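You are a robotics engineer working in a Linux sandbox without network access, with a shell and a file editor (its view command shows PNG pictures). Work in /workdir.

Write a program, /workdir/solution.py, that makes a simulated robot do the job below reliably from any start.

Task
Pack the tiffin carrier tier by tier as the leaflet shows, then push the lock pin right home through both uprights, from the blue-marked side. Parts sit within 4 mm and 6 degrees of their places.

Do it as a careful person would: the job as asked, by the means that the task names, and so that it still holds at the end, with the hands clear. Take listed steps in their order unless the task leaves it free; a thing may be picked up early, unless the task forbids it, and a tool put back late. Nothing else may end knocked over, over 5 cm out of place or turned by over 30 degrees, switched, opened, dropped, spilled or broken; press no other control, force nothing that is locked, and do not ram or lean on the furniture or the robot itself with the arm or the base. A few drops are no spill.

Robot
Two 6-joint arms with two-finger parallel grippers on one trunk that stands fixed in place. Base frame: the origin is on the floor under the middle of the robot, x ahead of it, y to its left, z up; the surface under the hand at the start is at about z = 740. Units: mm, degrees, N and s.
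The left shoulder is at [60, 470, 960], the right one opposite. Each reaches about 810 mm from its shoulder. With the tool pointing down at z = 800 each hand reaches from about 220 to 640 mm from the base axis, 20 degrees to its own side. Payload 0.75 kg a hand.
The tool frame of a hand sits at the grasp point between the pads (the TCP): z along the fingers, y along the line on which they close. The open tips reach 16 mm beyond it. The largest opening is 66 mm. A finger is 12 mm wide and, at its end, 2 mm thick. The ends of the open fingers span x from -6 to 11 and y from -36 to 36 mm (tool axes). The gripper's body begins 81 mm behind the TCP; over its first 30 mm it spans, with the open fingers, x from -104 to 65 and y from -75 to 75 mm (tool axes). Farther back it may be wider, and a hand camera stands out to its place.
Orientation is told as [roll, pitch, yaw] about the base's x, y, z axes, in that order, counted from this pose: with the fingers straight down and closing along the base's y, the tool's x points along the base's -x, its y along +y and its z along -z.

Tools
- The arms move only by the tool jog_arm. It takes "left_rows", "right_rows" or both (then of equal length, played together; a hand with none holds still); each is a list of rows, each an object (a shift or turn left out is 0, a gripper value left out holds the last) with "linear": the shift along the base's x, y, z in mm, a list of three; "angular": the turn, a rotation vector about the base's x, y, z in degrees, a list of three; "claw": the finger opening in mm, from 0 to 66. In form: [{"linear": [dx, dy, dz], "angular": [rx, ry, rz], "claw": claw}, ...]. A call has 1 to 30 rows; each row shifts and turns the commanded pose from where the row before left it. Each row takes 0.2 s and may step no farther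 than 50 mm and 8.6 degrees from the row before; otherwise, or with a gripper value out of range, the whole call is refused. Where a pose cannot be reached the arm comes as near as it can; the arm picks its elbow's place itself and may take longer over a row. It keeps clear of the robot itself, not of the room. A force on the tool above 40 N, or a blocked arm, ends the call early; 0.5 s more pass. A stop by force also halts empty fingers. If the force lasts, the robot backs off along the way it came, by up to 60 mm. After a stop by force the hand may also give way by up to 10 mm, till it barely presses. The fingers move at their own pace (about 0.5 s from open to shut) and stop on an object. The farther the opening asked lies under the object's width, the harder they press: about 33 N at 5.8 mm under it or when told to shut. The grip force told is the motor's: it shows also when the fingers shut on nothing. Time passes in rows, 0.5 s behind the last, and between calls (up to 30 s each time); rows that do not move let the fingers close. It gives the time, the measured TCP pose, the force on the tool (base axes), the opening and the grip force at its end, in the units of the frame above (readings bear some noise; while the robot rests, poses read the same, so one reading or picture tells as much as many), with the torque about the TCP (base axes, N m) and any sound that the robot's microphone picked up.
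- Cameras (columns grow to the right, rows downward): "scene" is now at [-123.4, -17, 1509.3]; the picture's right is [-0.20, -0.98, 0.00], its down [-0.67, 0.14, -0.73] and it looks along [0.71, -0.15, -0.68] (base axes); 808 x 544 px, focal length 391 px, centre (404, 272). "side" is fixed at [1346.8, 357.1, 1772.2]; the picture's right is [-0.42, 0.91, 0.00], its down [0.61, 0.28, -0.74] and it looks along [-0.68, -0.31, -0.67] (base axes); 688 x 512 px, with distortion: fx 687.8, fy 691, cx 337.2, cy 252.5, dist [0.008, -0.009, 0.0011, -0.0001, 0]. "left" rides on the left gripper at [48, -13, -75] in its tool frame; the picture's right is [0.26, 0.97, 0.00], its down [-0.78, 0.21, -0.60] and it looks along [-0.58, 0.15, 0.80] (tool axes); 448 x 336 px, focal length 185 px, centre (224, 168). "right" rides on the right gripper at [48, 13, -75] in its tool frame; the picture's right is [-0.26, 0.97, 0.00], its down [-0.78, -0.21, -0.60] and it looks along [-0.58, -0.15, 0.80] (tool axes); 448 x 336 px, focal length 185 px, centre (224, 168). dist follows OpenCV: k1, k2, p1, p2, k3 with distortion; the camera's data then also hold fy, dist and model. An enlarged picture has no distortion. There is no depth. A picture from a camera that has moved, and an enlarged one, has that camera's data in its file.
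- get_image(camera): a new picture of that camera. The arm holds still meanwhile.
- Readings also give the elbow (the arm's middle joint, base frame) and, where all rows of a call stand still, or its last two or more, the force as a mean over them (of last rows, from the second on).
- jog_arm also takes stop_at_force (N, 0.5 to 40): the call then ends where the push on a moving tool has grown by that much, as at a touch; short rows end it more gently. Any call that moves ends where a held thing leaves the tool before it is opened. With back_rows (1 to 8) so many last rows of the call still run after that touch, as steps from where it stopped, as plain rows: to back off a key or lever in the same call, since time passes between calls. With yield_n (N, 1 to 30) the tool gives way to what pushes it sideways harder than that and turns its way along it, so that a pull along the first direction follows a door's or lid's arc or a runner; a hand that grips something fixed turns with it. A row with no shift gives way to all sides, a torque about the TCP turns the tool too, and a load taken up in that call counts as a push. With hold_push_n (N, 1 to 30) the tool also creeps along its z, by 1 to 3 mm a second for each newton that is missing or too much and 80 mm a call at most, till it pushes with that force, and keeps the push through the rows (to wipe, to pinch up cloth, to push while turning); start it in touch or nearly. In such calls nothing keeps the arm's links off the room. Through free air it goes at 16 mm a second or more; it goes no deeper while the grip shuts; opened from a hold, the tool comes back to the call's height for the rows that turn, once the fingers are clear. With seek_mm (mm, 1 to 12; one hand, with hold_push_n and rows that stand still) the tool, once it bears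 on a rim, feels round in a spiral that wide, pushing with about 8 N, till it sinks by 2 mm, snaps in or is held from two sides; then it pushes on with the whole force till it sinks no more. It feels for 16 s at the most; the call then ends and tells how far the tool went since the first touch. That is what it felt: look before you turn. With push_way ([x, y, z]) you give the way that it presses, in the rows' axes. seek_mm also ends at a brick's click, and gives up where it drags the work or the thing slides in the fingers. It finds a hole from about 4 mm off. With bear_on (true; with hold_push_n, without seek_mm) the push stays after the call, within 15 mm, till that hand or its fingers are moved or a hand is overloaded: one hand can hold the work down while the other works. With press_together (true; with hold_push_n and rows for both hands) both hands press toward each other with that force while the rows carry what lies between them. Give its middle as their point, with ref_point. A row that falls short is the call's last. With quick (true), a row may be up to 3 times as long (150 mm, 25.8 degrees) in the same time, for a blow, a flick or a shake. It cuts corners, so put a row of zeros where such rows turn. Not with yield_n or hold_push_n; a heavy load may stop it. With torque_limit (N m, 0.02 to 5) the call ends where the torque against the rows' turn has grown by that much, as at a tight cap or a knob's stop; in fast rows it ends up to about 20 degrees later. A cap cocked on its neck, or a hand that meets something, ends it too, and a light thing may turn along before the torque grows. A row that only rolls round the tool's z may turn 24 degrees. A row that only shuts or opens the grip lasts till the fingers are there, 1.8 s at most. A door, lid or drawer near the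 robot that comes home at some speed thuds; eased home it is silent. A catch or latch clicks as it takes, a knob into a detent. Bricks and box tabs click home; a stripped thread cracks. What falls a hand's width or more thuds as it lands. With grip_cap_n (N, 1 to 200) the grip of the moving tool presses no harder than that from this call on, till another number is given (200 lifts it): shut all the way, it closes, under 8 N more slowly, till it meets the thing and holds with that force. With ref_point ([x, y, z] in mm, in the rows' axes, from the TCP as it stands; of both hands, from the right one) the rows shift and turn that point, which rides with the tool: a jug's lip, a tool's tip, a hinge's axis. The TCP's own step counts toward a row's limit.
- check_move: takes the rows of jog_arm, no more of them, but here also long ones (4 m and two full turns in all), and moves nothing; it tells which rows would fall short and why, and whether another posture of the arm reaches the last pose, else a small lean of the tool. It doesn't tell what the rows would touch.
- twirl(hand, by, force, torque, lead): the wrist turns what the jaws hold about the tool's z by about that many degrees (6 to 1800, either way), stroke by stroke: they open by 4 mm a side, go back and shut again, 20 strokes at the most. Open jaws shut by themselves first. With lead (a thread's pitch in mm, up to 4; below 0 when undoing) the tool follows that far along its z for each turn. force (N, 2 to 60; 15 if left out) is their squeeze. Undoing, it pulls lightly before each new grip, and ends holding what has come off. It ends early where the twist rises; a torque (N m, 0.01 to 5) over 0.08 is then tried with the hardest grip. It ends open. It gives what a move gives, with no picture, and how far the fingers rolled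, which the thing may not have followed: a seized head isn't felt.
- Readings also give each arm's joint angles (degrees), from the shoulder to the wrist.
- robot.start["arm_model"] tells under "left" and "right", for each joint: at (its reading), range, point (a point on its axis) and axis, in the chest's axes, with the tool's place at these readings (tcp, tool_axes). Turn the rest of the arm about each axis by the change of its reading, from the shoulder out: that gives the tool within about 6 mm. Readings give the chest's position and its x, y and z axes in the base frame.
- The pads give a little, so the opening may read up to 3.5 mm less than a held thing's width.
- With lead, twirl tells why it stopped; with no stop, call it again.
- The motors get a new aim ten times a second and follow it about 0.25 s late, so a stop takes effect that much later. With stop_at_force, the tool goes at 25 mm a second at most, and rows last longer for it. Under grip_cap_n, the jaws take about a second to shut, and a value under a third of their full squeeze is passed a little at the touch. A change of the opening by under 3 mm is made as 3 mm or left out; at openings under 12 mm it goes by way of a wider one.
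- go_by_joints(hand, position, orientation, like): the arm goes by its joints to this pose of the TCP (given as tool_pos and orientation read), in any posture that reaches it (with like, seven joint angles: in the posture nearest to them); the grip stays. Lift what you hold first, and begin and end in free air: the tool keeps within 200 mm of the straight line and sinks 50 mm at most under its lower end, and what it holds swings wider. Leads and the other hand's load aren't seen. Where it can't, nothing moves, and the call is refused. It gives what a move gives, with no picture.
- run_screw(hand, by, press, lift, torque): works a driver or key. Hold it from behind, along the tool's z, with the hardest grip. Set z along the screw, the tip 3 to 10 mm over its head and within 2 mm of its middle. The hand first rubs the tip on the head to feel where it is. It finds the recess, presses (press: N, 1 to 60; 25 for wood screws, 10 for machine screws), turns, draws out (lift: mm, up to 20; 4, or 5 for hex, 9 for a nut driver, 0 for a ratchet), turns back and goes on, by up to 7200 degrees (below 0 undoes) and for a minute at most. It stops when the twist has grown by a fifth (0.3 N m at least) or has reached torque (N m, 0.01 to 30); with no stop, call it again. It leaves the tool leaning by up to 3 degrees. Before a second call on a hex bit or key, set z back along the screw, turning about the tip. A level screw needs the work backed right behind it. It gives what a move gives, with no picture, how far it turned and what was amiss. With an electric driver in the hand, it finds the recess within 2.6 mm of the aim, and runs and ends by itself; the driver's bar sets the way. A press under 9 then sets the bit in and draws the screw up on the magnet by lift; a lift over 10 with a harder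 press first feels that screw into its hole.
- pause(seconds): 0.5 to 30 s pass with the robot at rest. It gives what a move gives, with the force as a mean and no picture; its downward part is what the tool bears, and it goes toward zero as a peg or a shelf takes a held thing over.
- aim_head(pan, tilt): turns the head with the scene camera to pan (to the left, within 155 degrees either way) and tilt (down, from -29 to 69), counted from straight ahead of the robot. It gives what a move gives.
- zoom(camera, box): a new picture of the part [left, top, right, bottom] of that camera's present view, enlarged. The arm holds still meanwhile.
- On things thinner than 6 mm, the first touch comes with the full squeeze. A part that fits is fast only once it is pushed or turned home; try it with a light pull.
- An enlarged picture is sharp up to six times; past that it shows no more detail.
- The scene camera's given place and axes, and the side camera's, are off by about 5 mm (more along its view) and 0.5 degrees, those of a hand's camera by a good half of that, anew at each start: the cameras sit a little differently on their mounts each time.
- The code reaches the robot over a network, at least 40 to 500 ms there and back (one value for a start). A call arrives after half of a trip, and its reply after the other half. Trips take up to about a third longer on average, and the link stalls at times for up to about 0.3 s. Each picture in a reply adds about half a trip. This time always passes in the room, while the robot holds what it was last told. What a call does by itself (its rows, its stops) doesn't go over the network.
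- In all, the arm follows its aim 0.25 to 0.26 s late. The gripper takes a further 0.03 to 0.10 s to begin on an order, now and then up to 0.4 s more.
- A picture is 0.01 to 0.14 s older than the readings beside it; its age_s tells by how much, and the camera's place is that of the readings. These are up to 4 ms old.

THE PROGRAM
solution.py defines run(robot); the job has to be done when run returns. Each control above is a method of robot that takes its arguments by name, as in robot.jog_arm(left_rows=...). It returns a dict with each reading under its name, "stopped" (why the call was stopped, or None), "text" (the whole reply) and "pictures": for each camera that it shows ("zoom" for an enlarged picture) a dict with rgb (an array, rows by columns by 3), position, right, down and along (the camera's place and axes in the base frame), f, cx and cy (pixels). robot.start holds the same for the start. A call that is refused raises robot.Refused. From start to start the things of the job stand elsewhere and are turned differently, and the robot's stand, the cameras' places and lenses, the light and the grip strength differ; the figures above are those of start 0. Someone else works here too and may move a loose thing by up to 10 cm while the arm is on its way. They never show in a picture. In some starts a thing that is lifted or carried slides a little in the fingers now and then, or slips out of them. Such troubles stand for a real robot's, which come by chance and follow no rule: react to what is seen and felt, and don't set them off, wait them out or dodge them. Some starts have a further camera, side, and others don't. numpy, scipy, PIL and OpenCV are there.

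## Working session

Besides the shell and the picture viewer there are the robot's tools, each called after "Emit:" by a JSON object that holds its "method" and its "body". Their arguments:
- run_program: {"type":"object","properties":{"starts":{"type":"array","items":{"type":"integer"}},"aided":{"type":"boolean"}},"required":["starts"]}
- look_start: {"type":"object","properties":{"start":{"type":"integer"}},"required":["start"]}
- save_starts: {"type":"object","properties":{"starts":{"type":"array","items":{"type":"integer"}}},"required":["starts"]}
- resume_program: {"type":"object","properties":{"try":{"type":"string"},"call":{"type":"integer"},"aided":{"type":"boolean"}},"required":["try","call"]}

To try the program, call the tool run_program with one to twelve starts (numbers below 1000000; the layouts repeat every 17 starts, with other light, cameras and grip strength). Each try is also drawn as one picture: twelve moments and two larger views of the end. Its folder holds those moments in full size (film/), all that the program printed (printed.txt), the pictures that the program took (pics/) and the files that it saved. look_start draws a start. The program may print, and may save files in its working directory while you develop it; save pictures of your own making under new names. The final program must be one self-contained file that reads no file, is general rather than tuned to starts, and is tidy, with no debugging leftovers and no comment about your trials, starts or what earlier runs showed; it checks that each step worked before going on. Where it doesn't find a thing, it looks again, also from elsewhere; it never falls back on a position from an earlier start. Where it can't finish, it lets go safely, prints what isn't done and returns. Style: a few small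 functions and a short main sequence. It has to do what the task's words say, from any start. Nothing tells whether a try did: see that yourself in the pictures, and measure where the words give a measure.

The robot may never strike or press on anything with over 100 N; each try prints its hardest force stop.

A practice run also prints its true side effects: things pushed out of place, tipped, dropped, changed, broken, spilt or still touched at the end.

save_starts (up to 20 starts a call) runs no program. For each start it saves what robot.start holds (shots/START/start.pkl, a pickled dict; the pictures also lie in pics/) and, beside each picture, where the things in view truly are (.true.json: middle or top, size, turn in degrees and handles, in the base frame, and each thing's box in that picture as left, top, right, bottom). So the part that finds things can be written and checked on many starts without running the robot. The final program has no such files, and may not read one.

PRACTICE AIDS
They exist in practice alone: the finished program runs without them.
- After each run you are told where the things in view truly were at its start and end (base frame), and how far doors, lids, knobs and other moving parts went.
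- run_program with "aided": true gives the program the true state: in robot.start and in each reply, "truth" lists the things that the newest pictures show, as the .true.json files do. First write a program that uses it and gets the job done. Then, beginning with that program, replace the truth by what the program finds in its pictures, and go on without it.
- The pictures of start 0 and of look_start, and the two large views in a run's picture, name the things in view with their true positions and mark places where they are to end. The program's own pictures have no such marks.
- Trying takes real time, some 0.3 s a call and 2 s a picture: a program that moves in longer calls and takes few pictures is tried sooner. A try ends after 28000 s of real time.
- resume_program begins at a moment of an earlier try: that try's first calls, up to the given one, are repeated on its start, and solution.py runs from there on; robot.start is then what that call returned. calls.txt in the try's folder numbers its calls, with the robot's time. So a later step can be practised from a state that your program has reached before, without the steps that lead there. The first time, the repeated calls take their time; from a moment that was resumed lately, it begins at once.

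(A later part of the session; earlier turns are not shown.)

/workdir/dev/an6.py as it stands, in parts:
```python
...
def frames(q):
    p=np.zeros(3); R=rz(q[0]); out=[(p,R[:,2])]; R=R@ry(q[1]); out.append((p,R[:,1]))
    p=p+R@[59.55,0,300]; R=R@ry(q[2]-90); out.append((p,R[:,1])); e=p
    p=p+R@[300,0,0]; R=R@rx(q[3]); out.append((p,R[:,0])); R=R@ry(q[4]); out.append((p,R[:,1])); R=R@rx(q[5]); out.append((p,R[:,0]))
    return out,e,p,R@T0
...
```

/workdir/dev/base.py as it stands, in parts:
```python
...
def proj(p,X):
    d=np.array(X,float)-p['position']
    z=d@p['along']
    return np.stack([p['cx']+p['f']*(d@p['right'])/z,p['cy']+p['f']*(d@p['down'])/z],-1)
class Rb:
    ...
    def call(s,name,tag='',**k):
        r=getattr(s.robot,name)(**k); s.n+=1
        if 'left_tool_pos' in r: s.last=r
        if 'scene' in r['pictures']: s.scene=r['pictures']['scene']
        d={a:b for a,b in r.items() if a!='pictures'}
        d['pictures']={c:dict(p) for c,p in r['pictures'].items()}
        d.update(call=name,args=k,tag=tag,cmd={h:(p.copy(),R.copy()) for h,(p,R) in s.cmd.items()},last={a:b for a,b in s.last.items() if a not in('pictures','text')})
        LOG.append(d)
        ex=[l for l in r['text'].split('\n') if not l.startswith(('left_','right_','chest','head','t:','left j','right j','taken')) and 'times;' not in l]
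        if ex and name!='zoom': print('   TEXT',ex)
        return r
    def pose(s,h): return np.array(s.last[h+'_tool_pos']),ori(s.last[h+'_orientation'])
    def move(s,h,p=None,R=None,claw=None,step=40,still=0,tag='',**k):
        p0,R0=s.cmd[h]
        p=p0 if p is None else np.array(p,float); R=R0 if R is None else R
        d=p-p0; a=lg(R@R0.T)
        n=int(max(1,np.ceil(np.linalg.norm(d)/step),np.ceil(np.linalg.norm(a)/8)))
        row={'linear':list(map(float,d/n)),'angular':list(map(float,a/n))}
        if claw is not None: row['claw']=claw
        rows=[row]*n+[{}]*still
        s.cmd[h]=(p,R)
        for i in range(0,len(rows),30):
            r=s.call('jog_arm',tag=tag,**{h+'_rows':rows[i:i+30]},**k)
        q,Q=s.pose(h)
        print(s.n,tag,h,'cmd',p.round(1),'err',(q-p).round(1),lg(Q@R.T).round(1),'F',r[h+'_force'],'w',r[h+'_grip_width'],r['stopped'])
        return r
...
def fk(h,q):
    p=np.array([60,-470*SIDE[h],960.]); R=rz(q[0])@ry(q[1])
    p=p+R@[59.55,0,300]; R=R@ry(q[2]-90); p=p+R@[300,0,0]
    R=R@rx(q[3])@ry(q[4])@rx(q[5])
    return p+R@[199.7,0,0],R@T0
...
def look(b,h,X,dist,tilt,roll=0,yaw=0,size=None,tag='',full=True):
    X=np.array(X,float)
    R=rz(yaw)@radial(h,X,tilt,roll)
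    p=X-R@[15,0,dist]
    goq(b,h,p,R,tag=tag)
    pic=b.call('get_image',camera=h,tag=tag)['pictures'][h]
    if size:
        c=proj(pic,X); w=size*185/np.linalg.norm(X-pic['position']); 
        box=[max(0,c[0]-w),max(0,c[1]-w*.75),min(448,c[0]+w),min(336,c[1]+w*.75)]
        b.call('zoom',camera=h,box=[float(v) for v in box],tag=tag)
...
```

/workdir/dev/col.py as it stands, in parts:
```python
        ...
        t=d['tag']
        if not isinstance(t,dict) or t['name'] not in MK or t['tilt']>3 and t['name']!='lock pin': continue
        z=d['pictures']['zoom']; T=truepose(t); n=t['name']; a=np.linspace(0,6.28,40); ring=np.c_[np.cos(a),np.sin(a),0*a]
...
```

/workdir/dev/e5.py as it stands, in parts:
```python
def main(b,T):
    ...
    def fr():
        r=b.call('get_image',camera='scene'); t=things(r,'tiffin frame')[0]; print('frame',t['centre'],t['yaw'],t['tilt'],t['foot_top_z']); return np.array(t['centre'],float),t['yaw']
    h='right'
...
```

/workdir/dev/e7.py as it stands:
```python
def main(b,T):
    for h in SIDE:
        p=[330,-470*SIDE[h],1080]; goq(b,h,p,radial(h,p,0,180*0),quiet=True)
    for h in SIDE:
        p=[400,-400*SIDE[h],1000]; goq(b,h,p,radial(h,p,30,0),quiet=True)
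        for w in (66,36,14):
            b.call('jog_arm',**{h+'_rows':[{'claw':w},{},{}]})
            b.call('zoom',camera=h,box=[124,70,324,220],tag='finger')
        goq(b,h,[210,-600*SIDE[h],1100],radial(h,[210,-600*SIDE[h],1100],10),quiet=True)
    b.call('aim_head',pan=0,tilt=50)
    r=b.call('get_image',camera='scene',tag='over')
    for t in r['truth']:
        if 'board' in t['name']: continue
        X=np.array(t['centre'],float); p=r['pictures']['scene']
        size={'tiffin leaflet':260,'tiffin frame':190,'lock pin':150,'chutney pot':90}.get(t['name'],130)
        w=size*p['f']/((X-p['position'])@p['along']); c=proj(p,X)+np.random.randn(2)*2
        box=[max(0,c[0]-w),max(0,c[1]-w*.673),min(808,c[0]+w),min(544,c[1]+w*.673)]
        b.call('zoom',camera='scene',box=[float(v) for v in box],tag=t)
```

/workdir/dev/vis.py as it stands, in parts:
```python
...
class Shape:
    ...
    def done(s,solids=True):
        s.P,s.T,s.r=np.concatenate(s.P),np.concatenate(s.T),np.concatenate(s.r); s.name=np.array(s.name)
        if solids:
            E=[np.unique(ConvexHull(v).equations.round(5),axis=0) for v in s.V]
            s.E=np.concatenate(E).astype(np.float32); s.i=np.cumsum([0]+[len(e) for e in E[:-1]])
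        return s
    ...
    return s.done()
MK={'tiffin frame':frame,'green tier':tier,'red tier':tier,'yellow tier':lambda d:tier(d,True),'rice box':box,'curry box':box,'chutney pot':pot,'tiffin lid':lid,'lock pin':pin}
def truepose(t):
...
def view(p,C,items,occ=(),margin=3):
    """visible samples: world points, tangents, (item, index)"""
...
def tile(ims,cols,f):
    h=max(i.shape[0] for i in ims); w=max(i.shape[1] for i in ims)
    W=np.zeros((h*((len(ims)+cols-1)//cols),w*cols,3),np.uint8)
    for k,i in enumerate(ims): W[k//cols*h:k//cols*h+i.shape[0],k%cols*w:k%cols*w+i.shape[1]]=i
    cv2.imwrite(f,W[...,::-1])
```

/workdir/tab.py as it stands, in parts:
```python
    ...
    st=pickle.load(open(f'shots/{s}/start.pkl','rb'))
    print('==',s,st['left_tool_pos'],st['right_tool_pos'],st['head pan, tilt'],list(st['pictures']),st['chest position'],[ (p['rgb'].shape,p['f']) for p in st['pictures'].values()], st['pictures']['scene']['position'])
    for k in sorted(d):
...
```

View /workdir/pics/a.png

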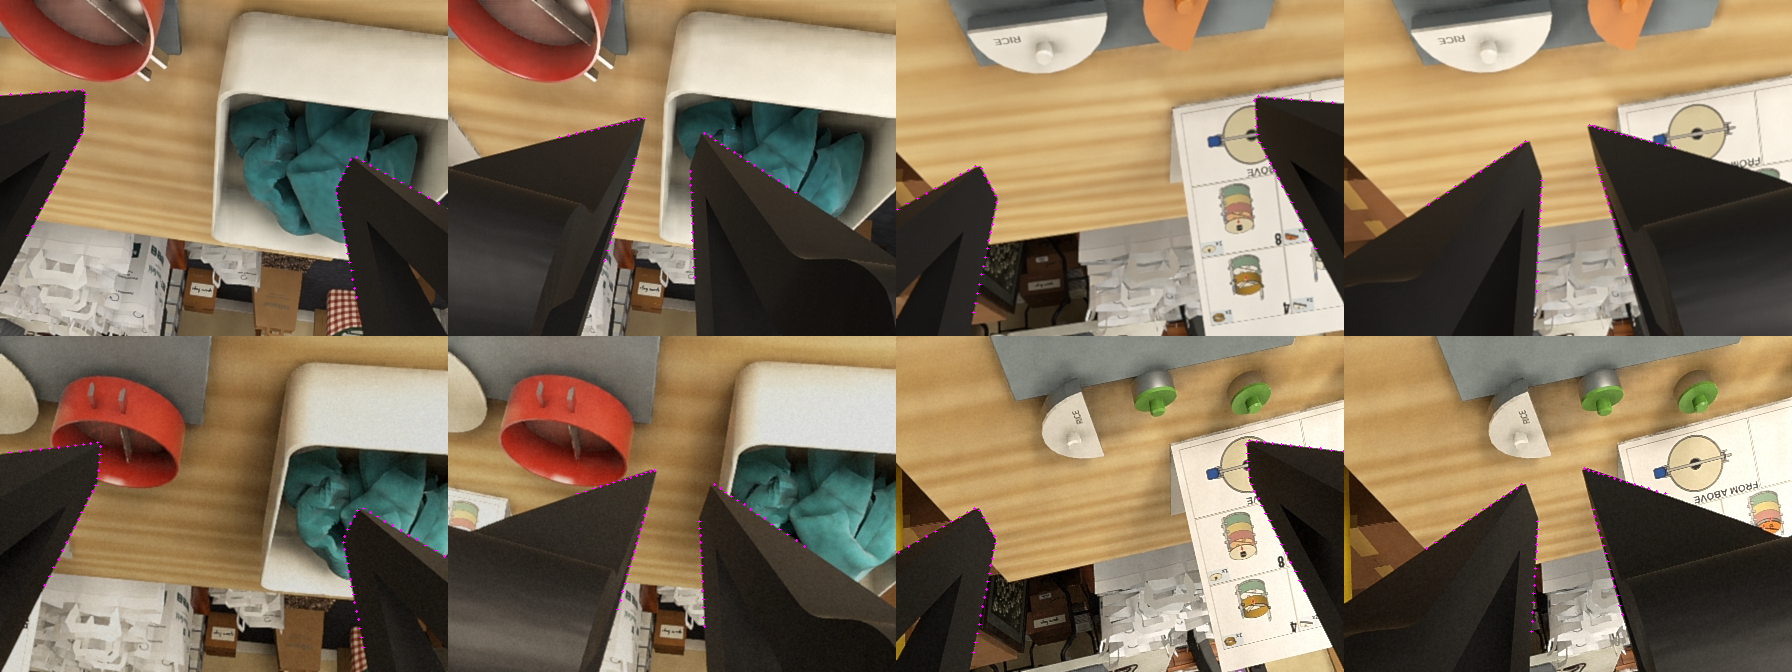

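```bash
mkdir -p /workdir/src && cd /workdir && cat > src/a_geometry.py <<'EOF'
"""Pack the tiffin carrier tier by tier and lock it with its pin.

Parts are found by colour and measured by fitting their edges in the pictures.
One Kalman filter holds their poses together with the errors of the arms and
cameras, so every close look also corrects the reach. Units: mm and degrees.
"""
from collections import namedtuple
from functools import lru_cache
from itertools import product

import cv2
import numpy as np
from numpy.linalg import inv, norm, solve
from scipy.spatial import ConvexHull
from scipy.spatial.transform import Rotation

TABLE = 740.0
DOWN = np.diag([-1.0, 1.0, -1.0, 1.0])


class Trouble(Exception):
    """A step did not work out."""


# ---------------------------------------------------------------------- poses

def poses(twists):
    """4x4 poses from rows of a shift and a rotation vector."""
    twists = np.asarray(twists, float)
    out = np.zeros(twists.shape[:-1] + (4, 4))
    spin = Rotation.from_rotvec(np.radians(twists[..., 3:]).reshape(-1, 3))
    out[..., :3, :3] = spin.as_matrix().reshape(out[..., :3, :3].shape)
    out[..., :3, 3] = twists[..., :3]
    out[..., 3, 3] = 1
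    return out


def pose(x=0, y=0, z=0, rx=0, ry=0, rz=0):
    out = np.eye(4)
    out[:3, :3] = cv2.Rodrigues(np.radians([float(rx), float(ry), float(rz)]))[0]
    out[:3, 3] = x, y, z
    return out


def twist(start, end):
    """The shift and rotation vector from one pose to another, in the axes of the first."""
    step = inv(start) @ end
    return np.r_[step[:3, 3], np.degrees(Rotation.from_matrix(step[:3, :3]).as_rotvec())]


def apply(frames, points):
    return points @ np.swapaxes(frames[..., :3, :3], -1, -2) + frames[..., None, :3, 3]


def position(frame):
    return frame[:3, 3]


def heading(frame):
    return np.degrees(np.arctan2(frame[1, 0], frame[0, 0]))


def lean(frame):
    """The angle between the frame's z axis and that of its parent."""
    return np.degrees(np.arccos(np.clip(frame[2, 2], -1, 1)))


def between(start, end, step):
    """Poses on the straight way, about step mm apart, without the start."""
    way = twist(start, end)
    count = int(max(norm(way[:3]) / step, 3 * norm(way[3:]) / step)) + 1
    return start @ poses(np.linspace(0, 1, count + 1)[1:, None] * way)


def circle(radius, z, count):
    angle = np.arange(count) * 2 * np.pi / count
    return np.c_[radius * np.cos(angle), radius * np.sin(angle), np.full(count, z)]


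# --------------------------------------------------------------------- shapes

class Shape:
    """Edge samples to look for in pictures, and convex blocks that hide things and take up room."""

    def __init__(self):
        self.samples, self.blocks = [], []

    def line(self, start, end, count, radius=0):
        """A straight edge or, with a radius, the two outlines of a cylinder about it."""
        way = np.subtract(end, start)
        for share, side in product((np.arange(count) + 0.5) / count, {radius, -radius}):
            self.samples.append(np.r_[start + share * way, way / norm(way), side])

    def ring(self, radius, z, count):
        self.samples += [(x, y, z, -y / radius, x / radius, 0, 0) for x, y, _ in circle(radius, z, count)]

    def cuboid(self, xs, ys, zs):
        self.blocks.append(list(product(xs, ys, zs)))

    def drum(self, *rims):
        self.blocks.append(np.vstack([circle(radius, z, 20) for radius, z in rims]))

    def wall(self, inner, outer, zs):
        piece = np.array(list(product((inner + 0.3, outer - 0.4), (-7, 7), zs)))
        self.blocks += [apply(pose(rz=angle), piece) for angle in range(0, 360, 12)]

    def finish(self, placed=np.eye(4)):
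        samples = np.array(self.samples).reshape(-1, 7)
        self.points = apply(placed, samples[:, :3])
        self.tangents = samples[:, 3:6] @ placed[:3, :3].T
        self.radii = samples[:, 6:]
        blocks = [apply(placed, np.array(block, float)) for block in self.blocks]
        faces = [np.unique(ConvexHull(block).equations.round(4), axis=0) for block in blocks]
        self.faces = np.vstack(faces).astype(np.float32)
        self.first_faces = np.cumsum([0] + [len(f) for f in faces[:-1]])
        self.corners = np.vstack(blocks)
        self.size = norm(self.corners, axis=1).max()
        return self

    def edges(self, eye):
        """The edge samples as they lie for an eye at that place."""
        sight = eye - self.points
        sight -= self.tangents * (sight * self.tangents).sum(1, keepdims=True)
        distance = norm(sight, axis=1, keepdims=True)
        sight, sine = sight / distance, np.clip(self.radii / distance, -1, 1)
        return self.points + self.radii * (np.cross(self.tangents, sight) * np.sqrt(1 - sine ** 2) + sight * sine)

    def heights(self, points):
        return points.astype(np.float32) @ self.faces[:, :3].T + self.faces[:, 3]

    def distance(self, points):
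        """The least distance of the points from the blocks, negative inside."""
        if not len(points):
            return np.inf
        return np.maximum.reduceat(self.heights(points), self.first_faces, 1).min()

    def hides(self, points, eye):
        near, far = self.heights(points) + 0.35, self.heights(eye) + 0.35
        with np.errstate(all='ignore'):
            crossing = near / (near - far)
        enter = np.maximum.reduceat(np.where(near > 0, np.where(far > 0, 2, crossing), 0), self.first_faces, 1)
        leave = np.minimum.reduceat(np.where((far > 0) & (near <= 0), crossing, 1), self.first_faces, 1)
        return (enter < leave).any(1)


UPRIGHT_X, UPRIGHT_TOP, HOLE_Z = 69.0, 179.0, 163.7
TIER_HEIGHT, FLOOR_Z, BOX_KNOB_Y = 48.0, 4.0, 25.7
PIN_HEAD, PIN_TIP = 13.0, 169.0
FINGER_X, FINGER_Z = 2.5, 16.4


def frame_shape():
    """The blue upright stands on the +x side."""
    shape = Shape()
    for radius, z in ((64, 4.8), (64, 0), (59.4, 4.8), (57, 3)):
        shape.ring(radius, z, 48)
    shape.drum((64, 0), (64, 3))
    for end, side in product((1, -1), (1, -1)):
        faces = (end * (UPRIGHT_X - 1.5), end * (UPRIGHT_X + 1.5))
        outline = ((side * 9, 0), (side * 9, 171), (side * 4, UPRIGHT_TOP), (0, UPRIGHT_TOP))
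        for x in faces:
            shape.line((x, side * 9, 10), (x, side * 9, 171), 28)
            shape.line((x, *outline[1]), (x, *outline[2]), 4)
            shape.line((x, *outline[2]), (x, *outline[3]), 2)
            shape.line((x, side * 4.5, HOLE_Z - 4.5), (x, side * 4.5, HOLE_Z + 4.5), 4)
            shape.line((x, -4.5, HOLE_Z + side * 4.5), (x, 4.5, HOLE_Z + side * 4.5), 4)
        shape.blocks.append([(x, y, z) for x in faces for y, z in outline + ((-side, 0),)])
    return shape.finish()


def tier_shape(dividers):
    """The forks and the first divider lie along x."""
    shape = Shape()
    for radius, z, count in ((60, TIER_HEIGHT, 72), (58, TIER_HEIGHT, 72), (60, 5, 48), (58, FLOOR_Z, 48)):
        shape.ring(radius, z, count)
    shape.line((0, 0, 5), (0, 0, TIER_HEIGHT), 8, radius=60)
    shape.drum((58, 0), (58, FLOOR_Z))
    shape.wall(58, 60, (5, TIER_HEIGHT))
    for angle in dividers:
        for side in (1.2, -1.2):
            shape.line(*apply(pose(rz=angle), np.array([(-56, side, 20), (56, side, 20)])), 20)
        shape.blocks.append(apply(pose(rz=angle), np.array(list(product((-57, 57), (-1.2, 1.2), (0, 20))))))
    for end, side in product((1, -1), (1, -1)):
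        for y in (side * 11, side * 14):
            shape.line((end * 60, y, 39), (end * 76, y, 39), 5)
            shape.line((end * 60, y, 29), (end * 76, y, 29), 3)
            shape.line((end * 76, y, 29), (end * 76, y, 39), 3)
        shape.cuboid((end * 59, end * 76), (side * 11, side * 14), (29, 39))
    return shape.finish()


def add_knob(shape, radius, foot, top, chamfer):
    for rim in ((radius - chamfer, top), (radius, top - chamfer), (radius, foot)):
        shape.ring(*rim, int(radius * 2))
    shape.line((0, 0, foot), (0, 0, top - chamfer), 5, radius=radius)
    shape.drum((radius, foot - 1), (radius, top - chamfer), (radius - chamfer, top))
    return shape.finish()


def box_shape():
    """The knob stands on the z axis and the round side faces +y."""
    shape = Shape()
    angle = np.radians(np.linspace(2.8, 177.2, 13))
    outline = np.c_[55 * np.cos(angle), 55 * np.sin(angle) - BOX_KNOB_Y]
    for z, share in ((21.3, 4), (18.3, 2), (4, 1)):
        for i in range(len(outline)):
            shape.line((*outline[i - 1], z), (*outline[i], z), share if i else 8 * share)
    shape.blocks.append([(*corner, z) for corner in outline for z in (4, 21.3)])
    return add_knob(shape, 7.1, 21.3, 34, 1.3)


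def pot_shape():
    shape = Shape()
    for radius, z, count in ((21, 21.2, 48), (21, 18.5, 32), (20.1, 4, 16)):
        shape.ring(radius, z, count)
    shape.line((0, 0, 5), (0, 0, 18), 4, radius=20.1)
    shape.drum((20.1, 4), (20.1, 19))
    shape.drum((21, 18.5), (21, 21.2))
    return add_knob(shape, 7.1, 21.2, 34, 1.3)


def lid_shape():
    shape = Shape()
    shape.ring(60, 6.4, 96)
    shape.drum((54, 0), (60, 5), (60, 6.4))
    return add_knob(shape, 12, 9, 26, 1.2)


def pin_shape():
    """The middle of the head is the origin and the tip lies on the +x side."""
    shape = Shape()
    shape.line((0, 0, PIN_HEAD), (0, 0, PIN_TIP - 6), 40, radius=3)
    shape.line((0, 0, 3 - PIN_HEAD), (0, 0, PIN_HEAD - 3), 10, radius=12)
    for radius, z, count in ((9, -PIN_HEAD, 24), (9, PIN_HEAD, 24), (1.5, PIN_TIP, 8)):
        shape.ring(radius, z, count)
    shape.drum((9, -PIN_HEAD), (12, 3 - PIN_HEAD), (12, PIN_HEAD - 3), (9, PIN_HEAD))
    shape.drum((3, PIN_HEAD), (3, PIN_TIP - 6), (1.5, PIN_TIP))
    return shape.finish(pose(ry=90))


@lru_cache(maxsize=None)
def hand_shape(opening, fingers_only=False):
    """The gripper in its tool frame; the edge samples outline the fingertips for its own camera."""
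    shape = Shape()
    for side in (1, -1):
        front, back = (np.array([x, side * opening / 2, FINGER_Z]) for x in (5.25, -5.25))
        shape.line(front, front + (5.3, side * 15.1, -30), 16)
        shape.line(back, back + (-10.5, side * 2.8, -30), 16)
        shape.line(front, back, 5)
        sections = ((5.5, FINGER_Z, (0, 2)), (28.5, -48, (4, 27)), (28.5, -58, (5, 27)), (20, -74, (5, 27)))
        shape.blocks.append([(end * x, side * (opening / 2 + y), z)
                             for x, z, ys in sections for y in ys for end in (1, -1)])
    if not fingers_only:
        shape.cuboid((-24, 24), (-75, 75), (-101, -73))
        shape.cuboid((20, 63), (-24, 24), (-98, -72))
        shape.cuboid((-113, -25), (-23, 23), (-140, -88))
        shape.cuboid((-40, 34), (-40, 40), (-235, -96))
    return shape.finish(pose(x=FINGER_X))


# ---------------------------------------------------------------------- parts

def grip_at(point, roll, tilt, depth):
    """The tool pose that has the point between its pads, so far up from the fingertips."""
    return pose(*point, rz=roll) @ pose(ry=tilt) @ DOWN @ pose(-FINGER_X, 0, depth - FINGER_Z)


def knob_grips(z):
    """Tool poses in the part's frame, each with how awkward it is."""
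    return [(grip_at((0, 0, z), roll, tilt, 5.5 - abs(tilt) / 15), (tilt / 20) ** 2)
            for roll in range(0, 360, 15) for tilt in (0, 12, -12, 24, -24, 35, -35, 45, -45)]


def wall_grips():
    return [(pose(rz=middle + aside) @ grip_at((59, 0, 36), roll, tilt, 11), (tilt / 10) ** 2 + (aside / 30) ** 2)
            for middle, aside, roll, tilt in product((90, -90), range(-40, 41, 10), (90, -90), (0, 10, -10, 20, -20))]


def upright_grips():
    return [(grip_at((x, 0, 156), roll, tilt, 6), (tilt / 20) ** 2)
            for x, roll, tilt in product((UPRIGHT_X, -UPRIGHT_X), (90, -90), range(-45, 46, 15))]


def pin_grips():
    return [(grip_at((-3, 0, 0), roll, tilt, 4.5 - abs(tilt) / 15), (tilt / 15) ** 2 + (roll > 0))
            for roll, tilt in product((0, 180), range(-30, 31, 10))]


# Colours are logarithms relative to the table's: brightness, red over green, blue over green.
# The blob is the radius and the height of the coloured patch; width is what the fingers close on.
Kind = namedtuple('Kind', 'name count shape colour blob headings grips width')
PALE = (0.35, -0.15, 0.2)
EVERY_30 = range(0, 360, 30)
FRAME = Kind('frame', 1, frame_shape(), PALE, (58, 4), range(0, 180, 15), upright_grips(), 3)
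GREEN = Kind('green tier', 1, tier_shape([0]), (-0.33, -0.67, -0.07), (62, 36), range(0, 180, 30), wall_grips(), 2)
YELLOW = GREEN._replace(name='yellow tier', shape=tier_shape([0, 90]), colour=(-0.2, 0.02, -0.78))
RED = GREEN._replace(name='red tier', colour=(-0.7, 0.75, 0.08))
LID = Kind('lid', 1, lid_shape(), PALE, (58, 14), [0], knob_grips(17.5), 24)
RICE = Kind('rice box', 2, box_shape(), PALE, (30, 26), EVERY_30, knob_grips(28.5), 14)
CURRY = RICE._replace(name='curry box', colour=(-0.26, 0.3, -0.6))
POT = Kind('chutney pot', 4, pot_shape(), (-0.4, -0.48, -0.53), (21, 26), [0], knob_grips(28.5), 14)
PIN = Kind('lock pin', 1, pin_shape(), (-0.4, -0.7, 0.75), (13, 21), EVERY_30, pin_grips(), 24)
KINDS = (FRAME, GREEN, YELLOW, RED, LID, CURRY, RICE, POT, PIN)
EOF
cat > src/b_vision.py <<'EOF'


# --------------------------------------------------------------------- vision

Fit = namedtuple('Fit', 'pose score count weight pull')
CHANNELS = np.float32([[1 / 3, 1 / 3, 1 / 3], [0.9, -0.9, 0], [0.45, 0.45, -0.9]]).T
RANDOM = np.random.default_rng(0)


def camera_pose(data):
    left, _, right = np.linalg.svd(np.c_[data['right'], data['down'], data['along']])
    out = pose(*data['position'])
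    out[:3, :3] = left @ right
    return out


class Picture:
    """A picture with its contrast-normalised gradients. Points are given in the camera's frame."""

    def __init__(self, data):
        self.rgb = np.asarray(data['rgb'], np.float32)
        self.focal, self.centre = data['f'], np.array([data['cx'], data['cy']])
        self.size = np.array(self.rgb.shape[1::-1])
        image = cv2.GaussianBlur(self.rgb, (0, 0), 1.0) @ CHANNELS
        level = 8 * (cv2.GaussianBlur(image[..., 0], (0, 0), 5) + 0.3 * image[..., 0].mean() + 1)[..., None]
        self.gradient = cv2.Sobel(image, -1, 1, 0) / level, cv2.Sobel(image, -1, 0, 1) / level
        self.pyramid = []

    def project(self, points):
        return points[..., :2] / np.maximum(points[..., 2:], 1) * self.focal + self.centre

    def colours(self, points):
        pixels = (self.project(points) - 0.5).astype(np.float32)
        return cv2.remap(self.rgb, pixels, None, cv2.INTER_LINEAR, borderMode=cv2.BORDER_REPLICATE)

    def across(self, frame, points, tangents):
        """The pixels of edge samples and the edge normals there."""
        pixels = self.project(apply(frame, points))
        along = self.project(apply(frame, points + 0.1 * tangents)) - pixels
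        return pixels, along[:, ::-1] * (-1, 1) / (norm(along, axis=1, keepdims=True) + 1e-9)

    def edge_map(self, level):
        """Edge evidence in eight directions, at the size halved so many times."""
        if not self.pyramid:
            angles = np.arange(8, dtype=np.float32) * np.pi / 8
            slopes = np.dstack([norm(self.gradient[0] * np.cos(a) + self.gradient[1] * np.sin(a), axis=2)
                                for a in angles])
            top = slopes.max(2, keepdims=True)
            evidence = (slopes / (top + 1e-6)) ** 8 * top ** 2 / (top ** 2 + 0.025 ** 2)
            for _ in range(5):
                near, far = (cv2.GaussianBlur(evidence, (0, 0), blur) for blur in (1.2, 4))
                self.pyramid.append(near - 0.6 * far)
                evidence = cv2.pyrDown(evidence)
        return self.pyramid[level]

    def nearest_edges(self, pixels, normals, reach):
        """How far along each normal an edge lies, and how well it agrees (0 to 1)."""
        steps = np.arange(-int(2.5 * reach + 2), int(2.5 * reach + 2) + 1)
        slope = 0
        for aside in (-2, 0, 2):
            row = pixels + aside * normals[:, ::-1] * (1, -1) - 0.5
            grid = (row[:, None] + steps[:, None] * normals[:, None]).astype(np.float32)
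            for gradient, part in zip(self.gradient, normals.T):
                slope = slope + cv2.remap(gradient, grid, None, cv2.INTER_LINEAR) * part[:, None, None] / 3
        slope = norm(slope, axis=2)
        before, here, after = slope[:, :-2], slope[:, 1:-1], slope[:, 2:]
        offset = steps[1:-1] + np.clip(0.5 * (before - after) / (before - 2 * here + after - 1e-9), -0.5, 0.5)
        weight = (here >= before) * (here > after) * here ** 2 / (here ** 2 + 0.02 ** 2)
        weight *= np.exp(-0.5 * (offset / reach) ** 2)
        best = np.arange(len(pixels)), weight.argmax(1)
        return offset[best], weight[best]


def visible(picture, shape, frame, blockers):
    """The samples of a shape that show in the picture; blockers are pairs of shape and pose."""
    points = shape.edges(position(inv(frame)))
    seen = apply(frame, points)
    pixels = picture.project(seen)
    shown = np.flatnonzero((seen[:, 2] > 15) & (pixels > 3).all(1) & (pixels < picture.size - 3).all(1))
    for blocker, place in blockers:
        rays = seen[shown] / norm(seen[shown], axis=1, keepdims=True)
        if (norm(np.cross(rays, position(place)), axis=1) < blocker.size).any():
            shown = shown[~blocker.hides(apply(inv(place), seen[shown]), position(inv(place)))]
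    return points[shown], shape.tangents[shown]


def search(picture, points, tangents, start, spread):
    """Cross-entropy search, coarse to fine, for the pose at which the samples lie on edges."""
    root = np.linalg.cholesky(spread)
    some = RANDOM.permutation(len(points))[:160]
    points, tangents = points[some], tangents[some]
    moved = picture.project(apply(start @ poses(root.T), points)) - picture.project(apply(start, points))
    coarsest = int(np.clip(np.log2(np.sqrt((moved ** 2).sum((0, 2)).mean()) / 3.5), 0, 4))
    mean, cov = np.zeros(6), np.eye(6)
    for level in np.repeat(np.arange(coarsest, -1, -1), 3):
        normals = picture.across(start @ pose(*root @ mean), points, tangents)[1]
        direction = np.round(np.arctan2(normals[:, 1], normals[:, 0]) * 8 / np.pi).astype(int) % 8
        tries = RANDOM.multivariate_normal(mean, cov, 600)
        edges = picture.edge_map(level)
        pixels = picture.project(apply(start @ poses(tries @ root.T), points)) / 2 ** level
        pixels = np.clip(pixels, 0, np.array(edges.shape[1::-1]) - 1).astype(int)
        score = edges[pixels[..., 1], pixels[..., 0], direction].mean(1)
        best = tries[np.argsort(0.005 * abs(score.max()) * (tries ** 2).sum(1) - score)[:30]]
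        mean, cov = best.mean(0), 1.6 * np.cov(best.T) + 0.05 * cov
    return start @ pose(*root @ mean)


def refine(picture, points, tangents, frame, start, spread):
    """Gauss-Newton steps on the distances to the nearest edges."""
    for reach in (3, 2.5, 2, 1.5, 1.5, 1.5):
        pixels, normals = picture.across(frame, points, tangents)
        offset, weight = picture.nearest_edges(pixels, normals, reach)
        nudged = picture.project(apply(frame @ poses(0.01 * np.eye(6)), points))
        slope = ((nudged - pixels) * normals).sum(2) / 0.01
        scale = picture.focal / apply(frame, points)[:, 2]
        trust = weight * min(0.2, 30 / len(points)) / (0.5 ** 2 + (0.15 * scale) ** 2)
        fit = Fit(frame, weight.mean(), len(points), slope * trust @ slope.T, slope * trust @ offset)
        frame = frame @ pose(*solve(fit.weight + inv(spread), fit.pull - solve(spread, twist(start, frame))))
    return fit


def fit_shape(picture, shape, start, spread, blockers, solid=True):
    """The better of a fit from the expected pose and one from a search around it."""
    def samples(frame):
        return visible(picture, shape, frame, blockers + [(shape, frame)] * solid)

    best = Fit(start, 0, 0, None, None)
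    expected = samples(start)
    if len(expected[0]) >= 25:
        for frame in (start, search(picture, *expected, start, spread)):
            shown = samples(frame)
            if len(shown[0]) >= 25:
                best = max(best, refine(picture, *shown, frame, start, spread), key=lambda fit: fit.score)
    return best


class TableView:
    """The overview picture, seen from straight above."""

    PITCH = 3.0
    GRID = np.dstack(np.meshgrid(np.arange(190, 811, PITCH), np.arange(-690, 691, PITCH), indexing='ij'))

    def __init__(self, picture, camera):
        self.picture, self.camera = picture, camera
        middle = (abs(self.GRID - (490, 0)) < (200, 500)).all(2)
        self.wood = np.median(self.logarithms(0)[middle], axis=0)

    def logarithms(self, height):
        points = np.dstack([self.GRID, np.full(self.GRID.shape[:2], TABLE + height)])
        return np.log(self.picture.colours(apply(inv(self.camera), points)) + 8)

    def colours(self, height):
        red, green, blue = np.moveaxis(self.logarithms(height) - self.wood, 2, 0)
        return np.dstack([(red + green + blue) / 3, red - green, blue - green])

    def blobs(self, kind, raised=0):
        """Places with a patch of the kind's colour and size, the likeliest first."""
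        radius, height = kind.blob
        slack = (0.25, 0.09, 0.12) if kind.colour == PALE else (0.5, 0.2, 0.25)
        like = np.exp(-0.5 * (((self.colours(height + raised) - kind.colour) / slack) ** 2).sum(2))
        near, far = (cv2.GaussianBlur(like, (0, 0), share * radius / self.PITCH) for share in (0.7, 1.3))
        score = near - far
        peaks = (score == cv2.dilate(score, np.ones((7, 7)))) & (score > 0.015)
        return self.GRID[peaks][np.argsort(-score[peaks])]

    def room(self):
        """For each grid point, how far the bare table reaches around it."""
        colours = cv2.medianBlur(self.colours(0).astype(np.float32), 3)
        bare = (abs(colours - (-0.1, 0, -0.06)) < (0.7, 0.11, 0.2)).all(2)
        bare = cv2.medianBlur(np.pad(bare, 1).astype(np.uint8), 5)[1:-1, 1:-1]
        return cv2.distanceTransform(np.pad(bare, 1), cv2.DIST_L2, 5)[1:-1, 1:-1] * self.PITCH


# ----------------------------------------------------------------- estimation

class Belief:
    """A Kalman filter over small corrections, six numbers to a key."""

    def __init__(self):
        self.slots, self.mean, self.cov = {}, np.zeros(0), np.zeros((0, 0))

    def __getitem__(self, key):
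        return self.mean[self.slots[key]]

    def reset(self, key, spread):
        if key not in self.slots:
            self.slots[key] = slice(len(self.mean), len(self.mean) + 6)
            self.mean, self.cov = np.pad(self.mean, (0, 6)), np.pad(self.cov, (0, 6))
        self.drift(key, spread, keep=0)

    def drift(self, key, spread, keep=1.0):
        slot = self.slots[key]
        self.mean[slot] *= keep
        self.cov[slot] *= keep
        self.cov[:, slot] *= keep
        self.cov[slot, slot] += np.diag(np.square(spread))

    def slope(self, predict, keys):
        """How the predicted pose changes with each number of the state."""
        middle, slope = predict(), np.zeros((6, len(self.mean)))
        for key in set(keys):
            for i in range(self.slots[key].start, self.slots[key].stop):
                self.mean[i] += 0.01
                slope[:, i] = twist(middle, predict()) / 0.01
                self.mean[i] -= 0.01
        return slope

    def spread(self, predict, keys):
        slope = self.slope(predict, keys)
        return slope @ self.cov @ slope.T

    def update(self, predict, keys, fit, floor):
        """Take in a fit of the predicted pose, which is never trusted beyond the floor."""
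        damping = inv(np.eye(6) + fit.weight * np.square(floor))
        weight, pull = damping @ fit.weight, damping @ fit.pull
        prior = self.mean.copy()
        for _ in range(2):
            slope = self.slope(predict, keys)
            gain = self.cov @ slope.T @ inv(np.eye(6) + weight @ slope @ self.cov @ slope.T)
            miss = slope @ (self.mean - prior) - twist(fit.pose, predict())
            self.mean = prior + gain @ (weight @ miss + pull)
        self.cov = self.cov - gain @ weight @ slope @ self.cov
        self.cov = (self.cov + self.cov.T) / 2


class Part:
    """A part on the table (no holder), in a hand, or packed on another part."""

    def __init__(self, kind, belief):
        self.kind, self.shape, self.belief = kind, kind.shape, belief
        self.holder, self.anchor = None, np.eye(4)

    def set(self, frame, spread, holder=None):
        self.holder = holder
        self.anchor = inv(holder.pose()) @ frame if holder else frame
        self.belief.reset(self, spread)

    def pose(self):
        frame = self.anchor @ pose(*self.belief[self])
        return self.holder.pose() @ frame if self.holder else frame

    def keys(self):
        return [self] + (self.holder.keys() if self.holder else [])
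EOF
cat > dev/t1.py <<'EOF'
import sys,time,pickle
exec(open('src/a_geometry.py').read()+open('src/b_vision.py').read())
sys.path.insert(0,'dev'); import vis
np.set_printoptions(precision=1,suppress=True,linewidth=200)
NAME={'tiffin frame':FRAME,'green tier':GREEN,'yellow tier':YELLOW,'red tier':RED,'tiffin lid':LID,'curry box':CURRY,'rice box':RICE,'chutney pot':POT,'lock pin':PIN}
ims=[]
for s in range(17,26):
    S,L=pickle.load(open(f'runs/013_start{s}/log.pkl','rb'))
    d=[d for d in L if d['tag']=='over'][0]; p=d['pictures']['scene']; V=TableView(Picture(p),camera_pose(p)); out=[]
    for n,k in NAME.items():
        B=V.blobs(k); r=[]
        for t in d['truth']:
            if t['name']==n:
                c=np.array(t['centre'][:2])-[0,78*(k is PIN)]; e=norm(B-c,axis=1); r.append('%d:%d'%(e.argmin(),e.min()))
        out.append(n.split()[-1][:3]+' '+','.join(r))
    print(s,' | '.join(out))
    R=V.room(); im=np.exp(V.logarithms(0))-8; im[(R==0)]*=.3; im[R>80]=(0,200,255); ims.append(im[::-1,::-1].clip(0,255).astype(np.uint8))
vis.tile(ims,3,'pics/a.png')
EOF
python3 dev/t1.py
```

```text
17 fra 1:8 | tie 0:39 | tie 0:44 | tie 0:40 | lid 2:19 | box 0:5,1:8 | box 1:13,0:4 | pot 0:12,3:5,2:6,1:11 | pin 0:8
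18 fra 0:18 | tie 1:41 | tie 1:43 | tie 0:51 | lid 1:12 | box 1:14,0:17 | box 1:12,0:18 | pot 0:14,2:13,1:16,3:20 | pin 0:16
19 fra 5:18 | tie 0:32 | tie 0:53 | tie 0:23 | lid 1:25 | box 0:13,1:25 | box 1:15,0:26 | pot 0:15,2:13,3:14,1:25 | pin 0:8
20 fra 0:12 | tie 0:29 | tie 0:30 | tie 0:27 | lid 1:9 | box 0:8,1:21 | box 2:21,0:13 | pot 3:12,1:6,2:8,0:19 | pin 0:5
21 fra 0:7 | tie 0:49 | tie 0:38 | tie 0:30 | lid 1:19 | box 1:14,0:11 | box 0:13,1:8 | pot 1:9,0:4,2:5,3:17 | pin 0:3
22 fra 1:10 | tie 1:32 | tie 0:52 | tie 0:51 | lid 0:8 | box 1:5,0:12 | box 1:7,0:7 | pot 0:6,1:1,2:1,3:13 | pin 0:2
23 fra 1:20 | tie 0:65 | tie 0:72 | tie 0:70 | lid 0:28 | box 1:11,0:12 | box 1:14,0:17 | pot 1:16,0:17,3:13,2:21 | pin 0:15
24 fra 0:8 | tie 1:35 | tie 0:55 | tie 0:54 | lid 1:20 | box 0:7,1:1 | box 0:8,1:6 | pot 0:5,1:3,3:5,2:1 | pin 0:6
25 fra 3:14 | tie 0:33 | tie 0:31 | tie 0:23 | lid 0:7 | box 0:14,1:16 | box 1:17,0:16 | pot 2:12,0:9,3:11,1:19 | pin 0:11
```

View /workdir/pics/a.png

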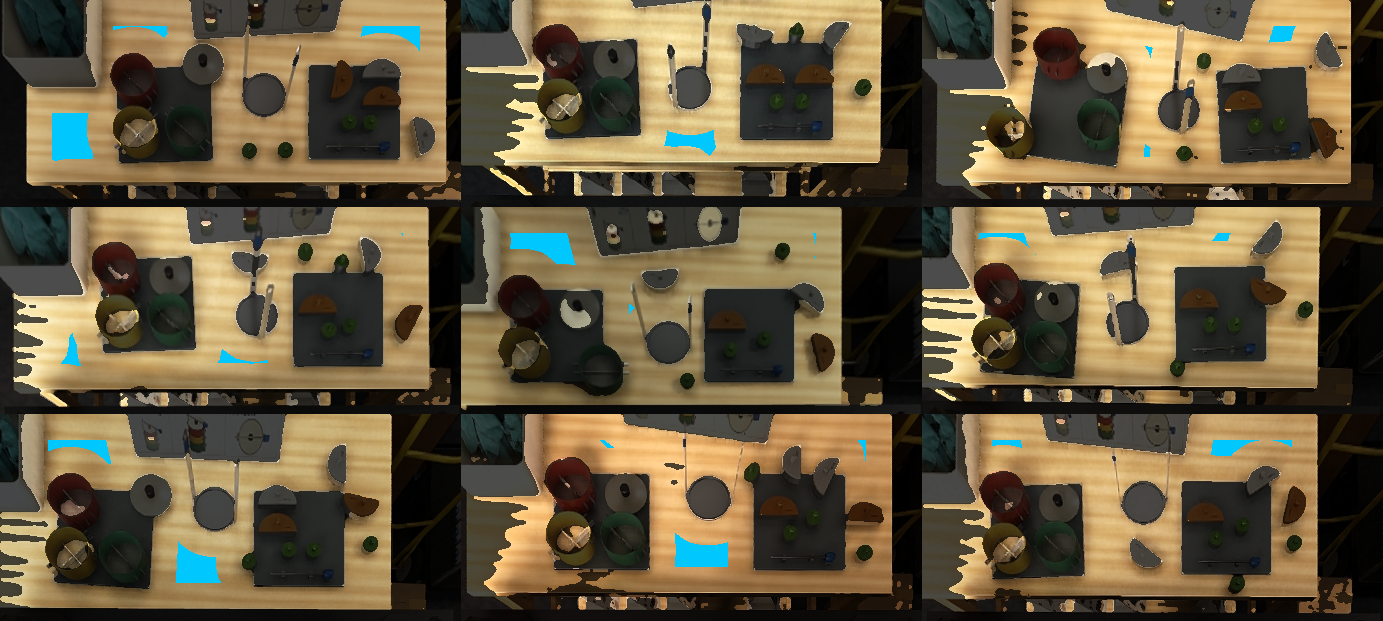

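```bash
cd /workdir && python3 - <<'EOF'
s=open('src/b_vision.py').read()
a=s.index("class TableView:"); b=s.index("# ----------------------------------------------------------------- estimation")
s=s[:a]+'''class TableView:
    """The overview picture, seen from straight above."""

    PITCH = 3.0
    GRID = np.dstack(np.meshgrid(np.arange(190, 961, PITCH), np.arange(-690, 691, PITCH), indexing='ij'))

    def __init__(self, picture, camera):
        self.picture, self.camera = picture, camera
        middle = (abs(self.GRID - (490, 0)) < (200, 500)).all(2)
        self.wood = np.median(self.logarithms(0)[middle], axis=0)

    def points(self, height):
        return apply(inv(self.camera), np.dstack([self.GRID, np.full(self.GRID.shape[:2], TABLE + height)]))

    def logarithms(self, height):
        return np.log(self.picture.colours(self.points(height)) + 8)

    def colours(self, height):
        red, green, blue = np.moveaxis(self.logarithms(height) - self.wood, 2, 0)
        return np.dstack([(red + green + blue) / 3, red - green, blue - green])

    def likeness(self, colour, height):
        slack = (0.25, 0.09, 0.12) if colour == PALE else (0.6, 0.2, 0.25)
        return np.exp(-0.5 * (((self.colours(height) - colour) / slack) ** 2).sum(2))

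    def blobs(self, kind, raised=0):
        """Places with a patch of the kind's colour and size, the likeliest first."""
        radius, height = kind.blob
        like = self.likeness(kind.colour, height + raised)
        near, far = (cv2.GaussianBlur(like, (0, 0), share * radius / self.PITCH) for share in (0.7, 1.3))
        score = near - far
        peaks = (score == cv2.dilate(score, np.ones((7, 7)))) & (score > 0.015) & (self.GRID[..., 0] < 800)
        for place in self.GRID[peaks][np.argsort(-score[peaks])]:
            for _ in range(3):
                weight = (like > 0.3) * (norm(self.GRID - place, axis=2) < 1.5 * radius) + 1e-9 * near
                place = np.average(self.GRID, axis=(0, 1), weights=weight)
            yield place

    def covered(self, part):
        """The grid points that a part hides."""
        back = inv(part.pose()) @ self.camera
        points = apply(back, self.points(0))
        close = norm(points, axis=2) < 2 * part.shape.size
        mask = np.zeros(close.shape, np.uint8)
        mask[close] = part.shape.hides(points[close], position(back))
        return cv2.dilate(mask, np.ones((7, 7))) > 0

    def room(self, lifted):
        """For each grid point, how far the bare table would reach around it without that part."""
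        colours = cv2.medianBlur(self.colours(0).astype(np.float32), 3)
        bare = (abs(colours - (-0.1, 0, -0.06)) < (0.7, 0.11, 0.2)).all(2) | self.covered(lifted)
        bare = np.pad(cv2.medianBlur(bare.astype(np.uint8), 5), 1)
        return cv2.distanceTransform(bare, cv2.DIST_L2, 5)[1:-1, 1:-1] * self.PITCH

    def fences(self, parts):
        """Points on walls around the big pale things that are not parts, such as the leaflet."""
        pale = (self.likeness(PALE, 0) > 0.2).astype(np.uint8)
        for operation, width in ((cv2.MORPH_CLOSE, 7), (cv2.MORPH_OPEN, 25)):
            pale = cv2.morphologyEx(pale, operation, cv2.getStructuringElement(cv2.MORPH_ELLIPSE, (width, width)))
        outline = self.GRID[pale > cv2.erode(pale, np.ones((3, 3)))][::4]
        for part in parts:
            outline = outline[norm(outline - position(part.pose())[:2], axis=1) > 95]
        return np.array([(*place, TABLE + z) for place in outline for z in range(20, 261, 30)]).reshape(-1, 3)


'''+s[b:]
open('src/b_vision.py','w').write(s)
EOF
cat > src/c_arm.py <<'EOF'


# ----------------------------------------------------------- arms and cameras

UPPER_ARM, FOREARM, WRIST = np.array([59.55, 0, 300]), 300.0, 199.7
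FRICTION = np.array([0.33, 0.7, 0.45, 0.15, 0.15, 0.35])
FLEX = np.array([1.2, 1.2, 1.2, 0.3, 0.3, 0.3])


def links(shoulder, joints):
    """The frames of the upper arm, forearm and wrist, and of the tool."""
    upper = pose(*shoulder, rz=joints[0]) @ pose(ry=joints[1])
    fore = upper @ pose(*UPPER_ARM, ry=joints[2] - 90)
    wrist = fore @ pose(FOREARM, rx=joints[3]) @ pose(ry=joints[4])
    return upper, fore, wrist, wrist @ pose(rx=joints[5]) @ pose(WRIST, ry=90)


def joints_for(shoulder, tools):
    """The joint angles for one tool pose or many; not a number where out of reach."""
    x, y, z = np.moveaxis(tools[..., :3, 3] - WRIST * tools[..., :3, 2] - shoulder, -1, 0)
    upper = norm(UPPER_ARM)
    with np.errstate(invalid='ignore'):
        bend = np.arccos((x * x + y * y + z * z - upper ** 2 - FOREARM ** 2) / (2 * upper * FOREARM))
    rise = np.arctan2(z, np.hypot(x, y)) + np.arctan2(FOREARM * np.sin(bend), upper + FOREARM * np.cos(bend))
    swing, pitch, kink = np.arctan2(y, x), bend - rise, np.arctan2(UPPER_ARM[0], UPPER_ARM[2])
    fore = Rotation.from_euler('ZY', np.nan_to_num(np.stack([swing, pitch], -1)).reshape(-1, 2)).as_matrix()
    hand = np.swapaxes(fore.reshape(tools[..., :3, :3].shape), -1, -2) @ tools[..., :3, :3]
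    return np.degrees(np.stack([swing, np.pi / 2 - kink - rise, bend + kink,
                                np.arctan2(hand[..., 1, 2], -hand[..., 2, 2]),
                                np.arccos(np.clip(hand[..., 0, 2], -1, 1)),
                                np.arctan2(hand[..., 0, 1], -hand[..., 0, 0])], -1))


def strain(joints, reserve=1.0):
    """How awkward a posture is; infinite near the joints' limits, a stretched elbow or a straight wrist."""
    low = np.array([-120, -80, 20, -110, 12, -173]) + reserve * np.array([0, 0, 14, 20, 10, 8])
    high = np.array([120, 68, 160, 110, 124, 173]) - reserve * np.array([0, 3, 10, 20, 6, 8])
    _, _, elbow, fore, _, roll = np.moveaxis(joints, -1, 0)
    cost = (np.maximum(60 - elbow, 0) / 15) ** 2 + (fore / 45) ** 2 + (roll / 160) ** 4
    return np.where(((joints > low) & (joints < high)).all(-1), cost, np.inf)


class Camera:
    """The head camera, or the one that rides on an arm."""

    def __init__(self, name, data, belief, arm=None):
        self.name, self.belief, self.arm = name, belief, arm
        self.lens = Picture(data)
        self.mount = inv(arm.reading) @ camera_pose(data) if arm else camera_pose(data)
        belief.reset(self, (2, 2, 3, 0.25, 0.25, 0.25) if arm else (4, 4, 7, 0.4, 0.4, 0.4))

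    def pose(self):
        frame = self.mount @ pose(*self.belief[self])
        return self.arm.pose() @ frame if self.arm else frame

    def keys(self):
        return [self] + (self.arm.keys() if self.arm else [])

    def zoom(self, robot, low, high):
        """An enlarged picture that covers this box of pixels as far as it is in view."""
        size = self.lens.size
        low, high = np.clip(low, 0, size), np.clip(high, 0, size)
        half = size / 2 * np.clip(((high - low) / size).max(), 1 / 6, 0.99)
        middle = np.clip((low + high) / 2, half, size - half)
        box = np.r_[middle - half, middle + half].round(2).tolist()
        data = robot.zoom(camera=self.name, box=box)['pictures']['zoom']
        if self.arm:
            self.arm.note(camera_pose(data) @ inv(self.mount))
        return Picture(data)


class Arm:
    """An arm that is aimed past its sag and friction. Its poses are true ones, as far as they are known."""

    def __init__(self, hand, robot, belief):
        self.hand, self.robot, self.belief = hand, robot, belief
        self.side = 1 if hand == 'left' else -1
        self.shoulder = np.array(robot.start['chest position']) + (60, 470 * self.side, 0)
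        self.base, self.offsets, self.flex = self.keys()
        belief.reset(self.base, (4, 4, 4, 0.4, 0.4, 0.4))
        belief.reset(self.offsets, (0.6, 0.6, 0.7, 2.2, 2.2, 2.2))
        belief.reset(self.flex, FLEX)
        self.read(robot.start)
        self.restart()
        self.camera = Camera(hand, robot.start['pictures'][hand], belief, self)
        self.calibrated = False

    def keys(self):
        return [(self.hand, name) for name in ('base', 'offsets', 'flex')]

    def read(self, reply):
        tool = pose(*reply[self.hand + '_tool_pos'])
        tool[:3, :3] = Rotation.from_euler('xyz', reply[self.hand + '_orientation'], degrees=True).as_matrix()
        self.note(tool @ DOWN)
        self.opening = reply[self.hand + '_grip_width']

    def note(self, reading):
        self.reading = reading
        slack = np.linspace(0, 1.5, 4)[:, None] * (self.shoulder - position(reading)) / 700
        options = joints_for(self.shoulder, poses(np.pad(slack, ((0, 0), (0, 3)))) @ reading)
        self.joints = options[np.isfinite(options).all(1).argmax()]

    def restart(self):
        """Take the robot's command to be the one that holds the arm where it is."""
        self.aim = links(self.shoulder, self.joints - self.sag(self.joints))[-1]
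        self.way, self.trim = np.zeros(6), np.zeros(6)

    def sag(self, joints):
        upper, fore, wrist, tool = (frame[:3, :3] for frame in links(self.shoulder, joints))
        upper_load, fore_load, tool_load = np.cross([upper @ UPPER_ARM / 300, fore[:, 0], tool[:, 2]], (0, 0, -1))
        return np.array([0, upper[:, 1] @ (0.9 * upper_load + 0.62 * fore_load + 0.2 * tool_load),
                         fore[:, 1] @ (0.55 * fore_load + 0.2 * tool_load),
                         0.5 * fore[:, 0] @ tool_load, 0.35 * wrist[:, 1] @ tool_load, 0])

    def stand(self):
        return pose(*self.shoulder) @ pose(*self.belief[self.base])

    def pose_at(self, joints):
        return self.stand() @ links(np.zeros(3), joints + self.belief[self.offsets])[-1] @ pose(*self.belief[self.flex])

    def pose(self):
        return self.pose_at(self.joints)

    def joints_at(self, tools):
        tools = inv(self.stand()) @ tools @ inv(pose(*self.belief[self.flex]))
        return joints_for(np.zeros(3), tools) - self.belief[self.offsets]

    def strain(self, tools, reserve=1.0):
        return strain(self.joints_at(tools), reserve)

    def shape(self, fingers_only=False):
        return hand_shape(round(self.opening), fingers_only)

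    def send(self, rows):
        for first in range(0, len(rows), 30):
            reply = self.robot.jog_arm(**{self.hand + '_rows': rows[first:first + 30]})
            self.read(reply)
            if reply['stopped'] or 'short by' in reply['text']:
                self.read(self.robot.pause(seconds=0.5))
                self.restart()
                raise Trouble('the %s arm was stopped: %s' % (self.hand, reply['stopped'] or 'out of reach'))

    def follow(self, path, free=True):
        """Go through these postures, one to a row. In free air, learn from what is missed."""
        rows, last, start = [], self.joints, self.joints
        for joints in path:
            moved = abs(joints - last) > 0.06
            self.way, last = np.where(moved, np.sign(joints - last), self.way), np.where(moved, joints, last)
            aim = links(self.shoulder, joints - self.sag(joints) + FRICTION * self.way + self.trim)[-1]
            step = (twist(self.aim, aim).reshape(2, 3) @ self.aim[:3, :3].T)
            count = int(max(norm(step, axis=1) / (48, 8.3))) + 1
            rows += [{'linear': (step[0] / count).tolist(), 'angular': (step[1] / count).tolist()}] * count
            self.aim = aim
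        self.send(rows)
        if free:
            self.trim = np.clip(self.trim + 0.6 * (path[-1] - self.joints), -2, 2)
        keep = np.exp(-norm(self.joints - start) / 60)
        self.belief.drift(self.flex, FLEX * np.sqrt(1 - keep ** 2), keep)

    def move(self, goal, step=10, free=True):
        """Take the tool straight to a pose."""
        path = self.joints_at(between(self.pose(), goal, step))
        if np.isinf(strain(path[-1], reserve=0)) or not np.isfinite(path).all():
            raise Trouble('the %s arm cannot reach that far' % self.hand)
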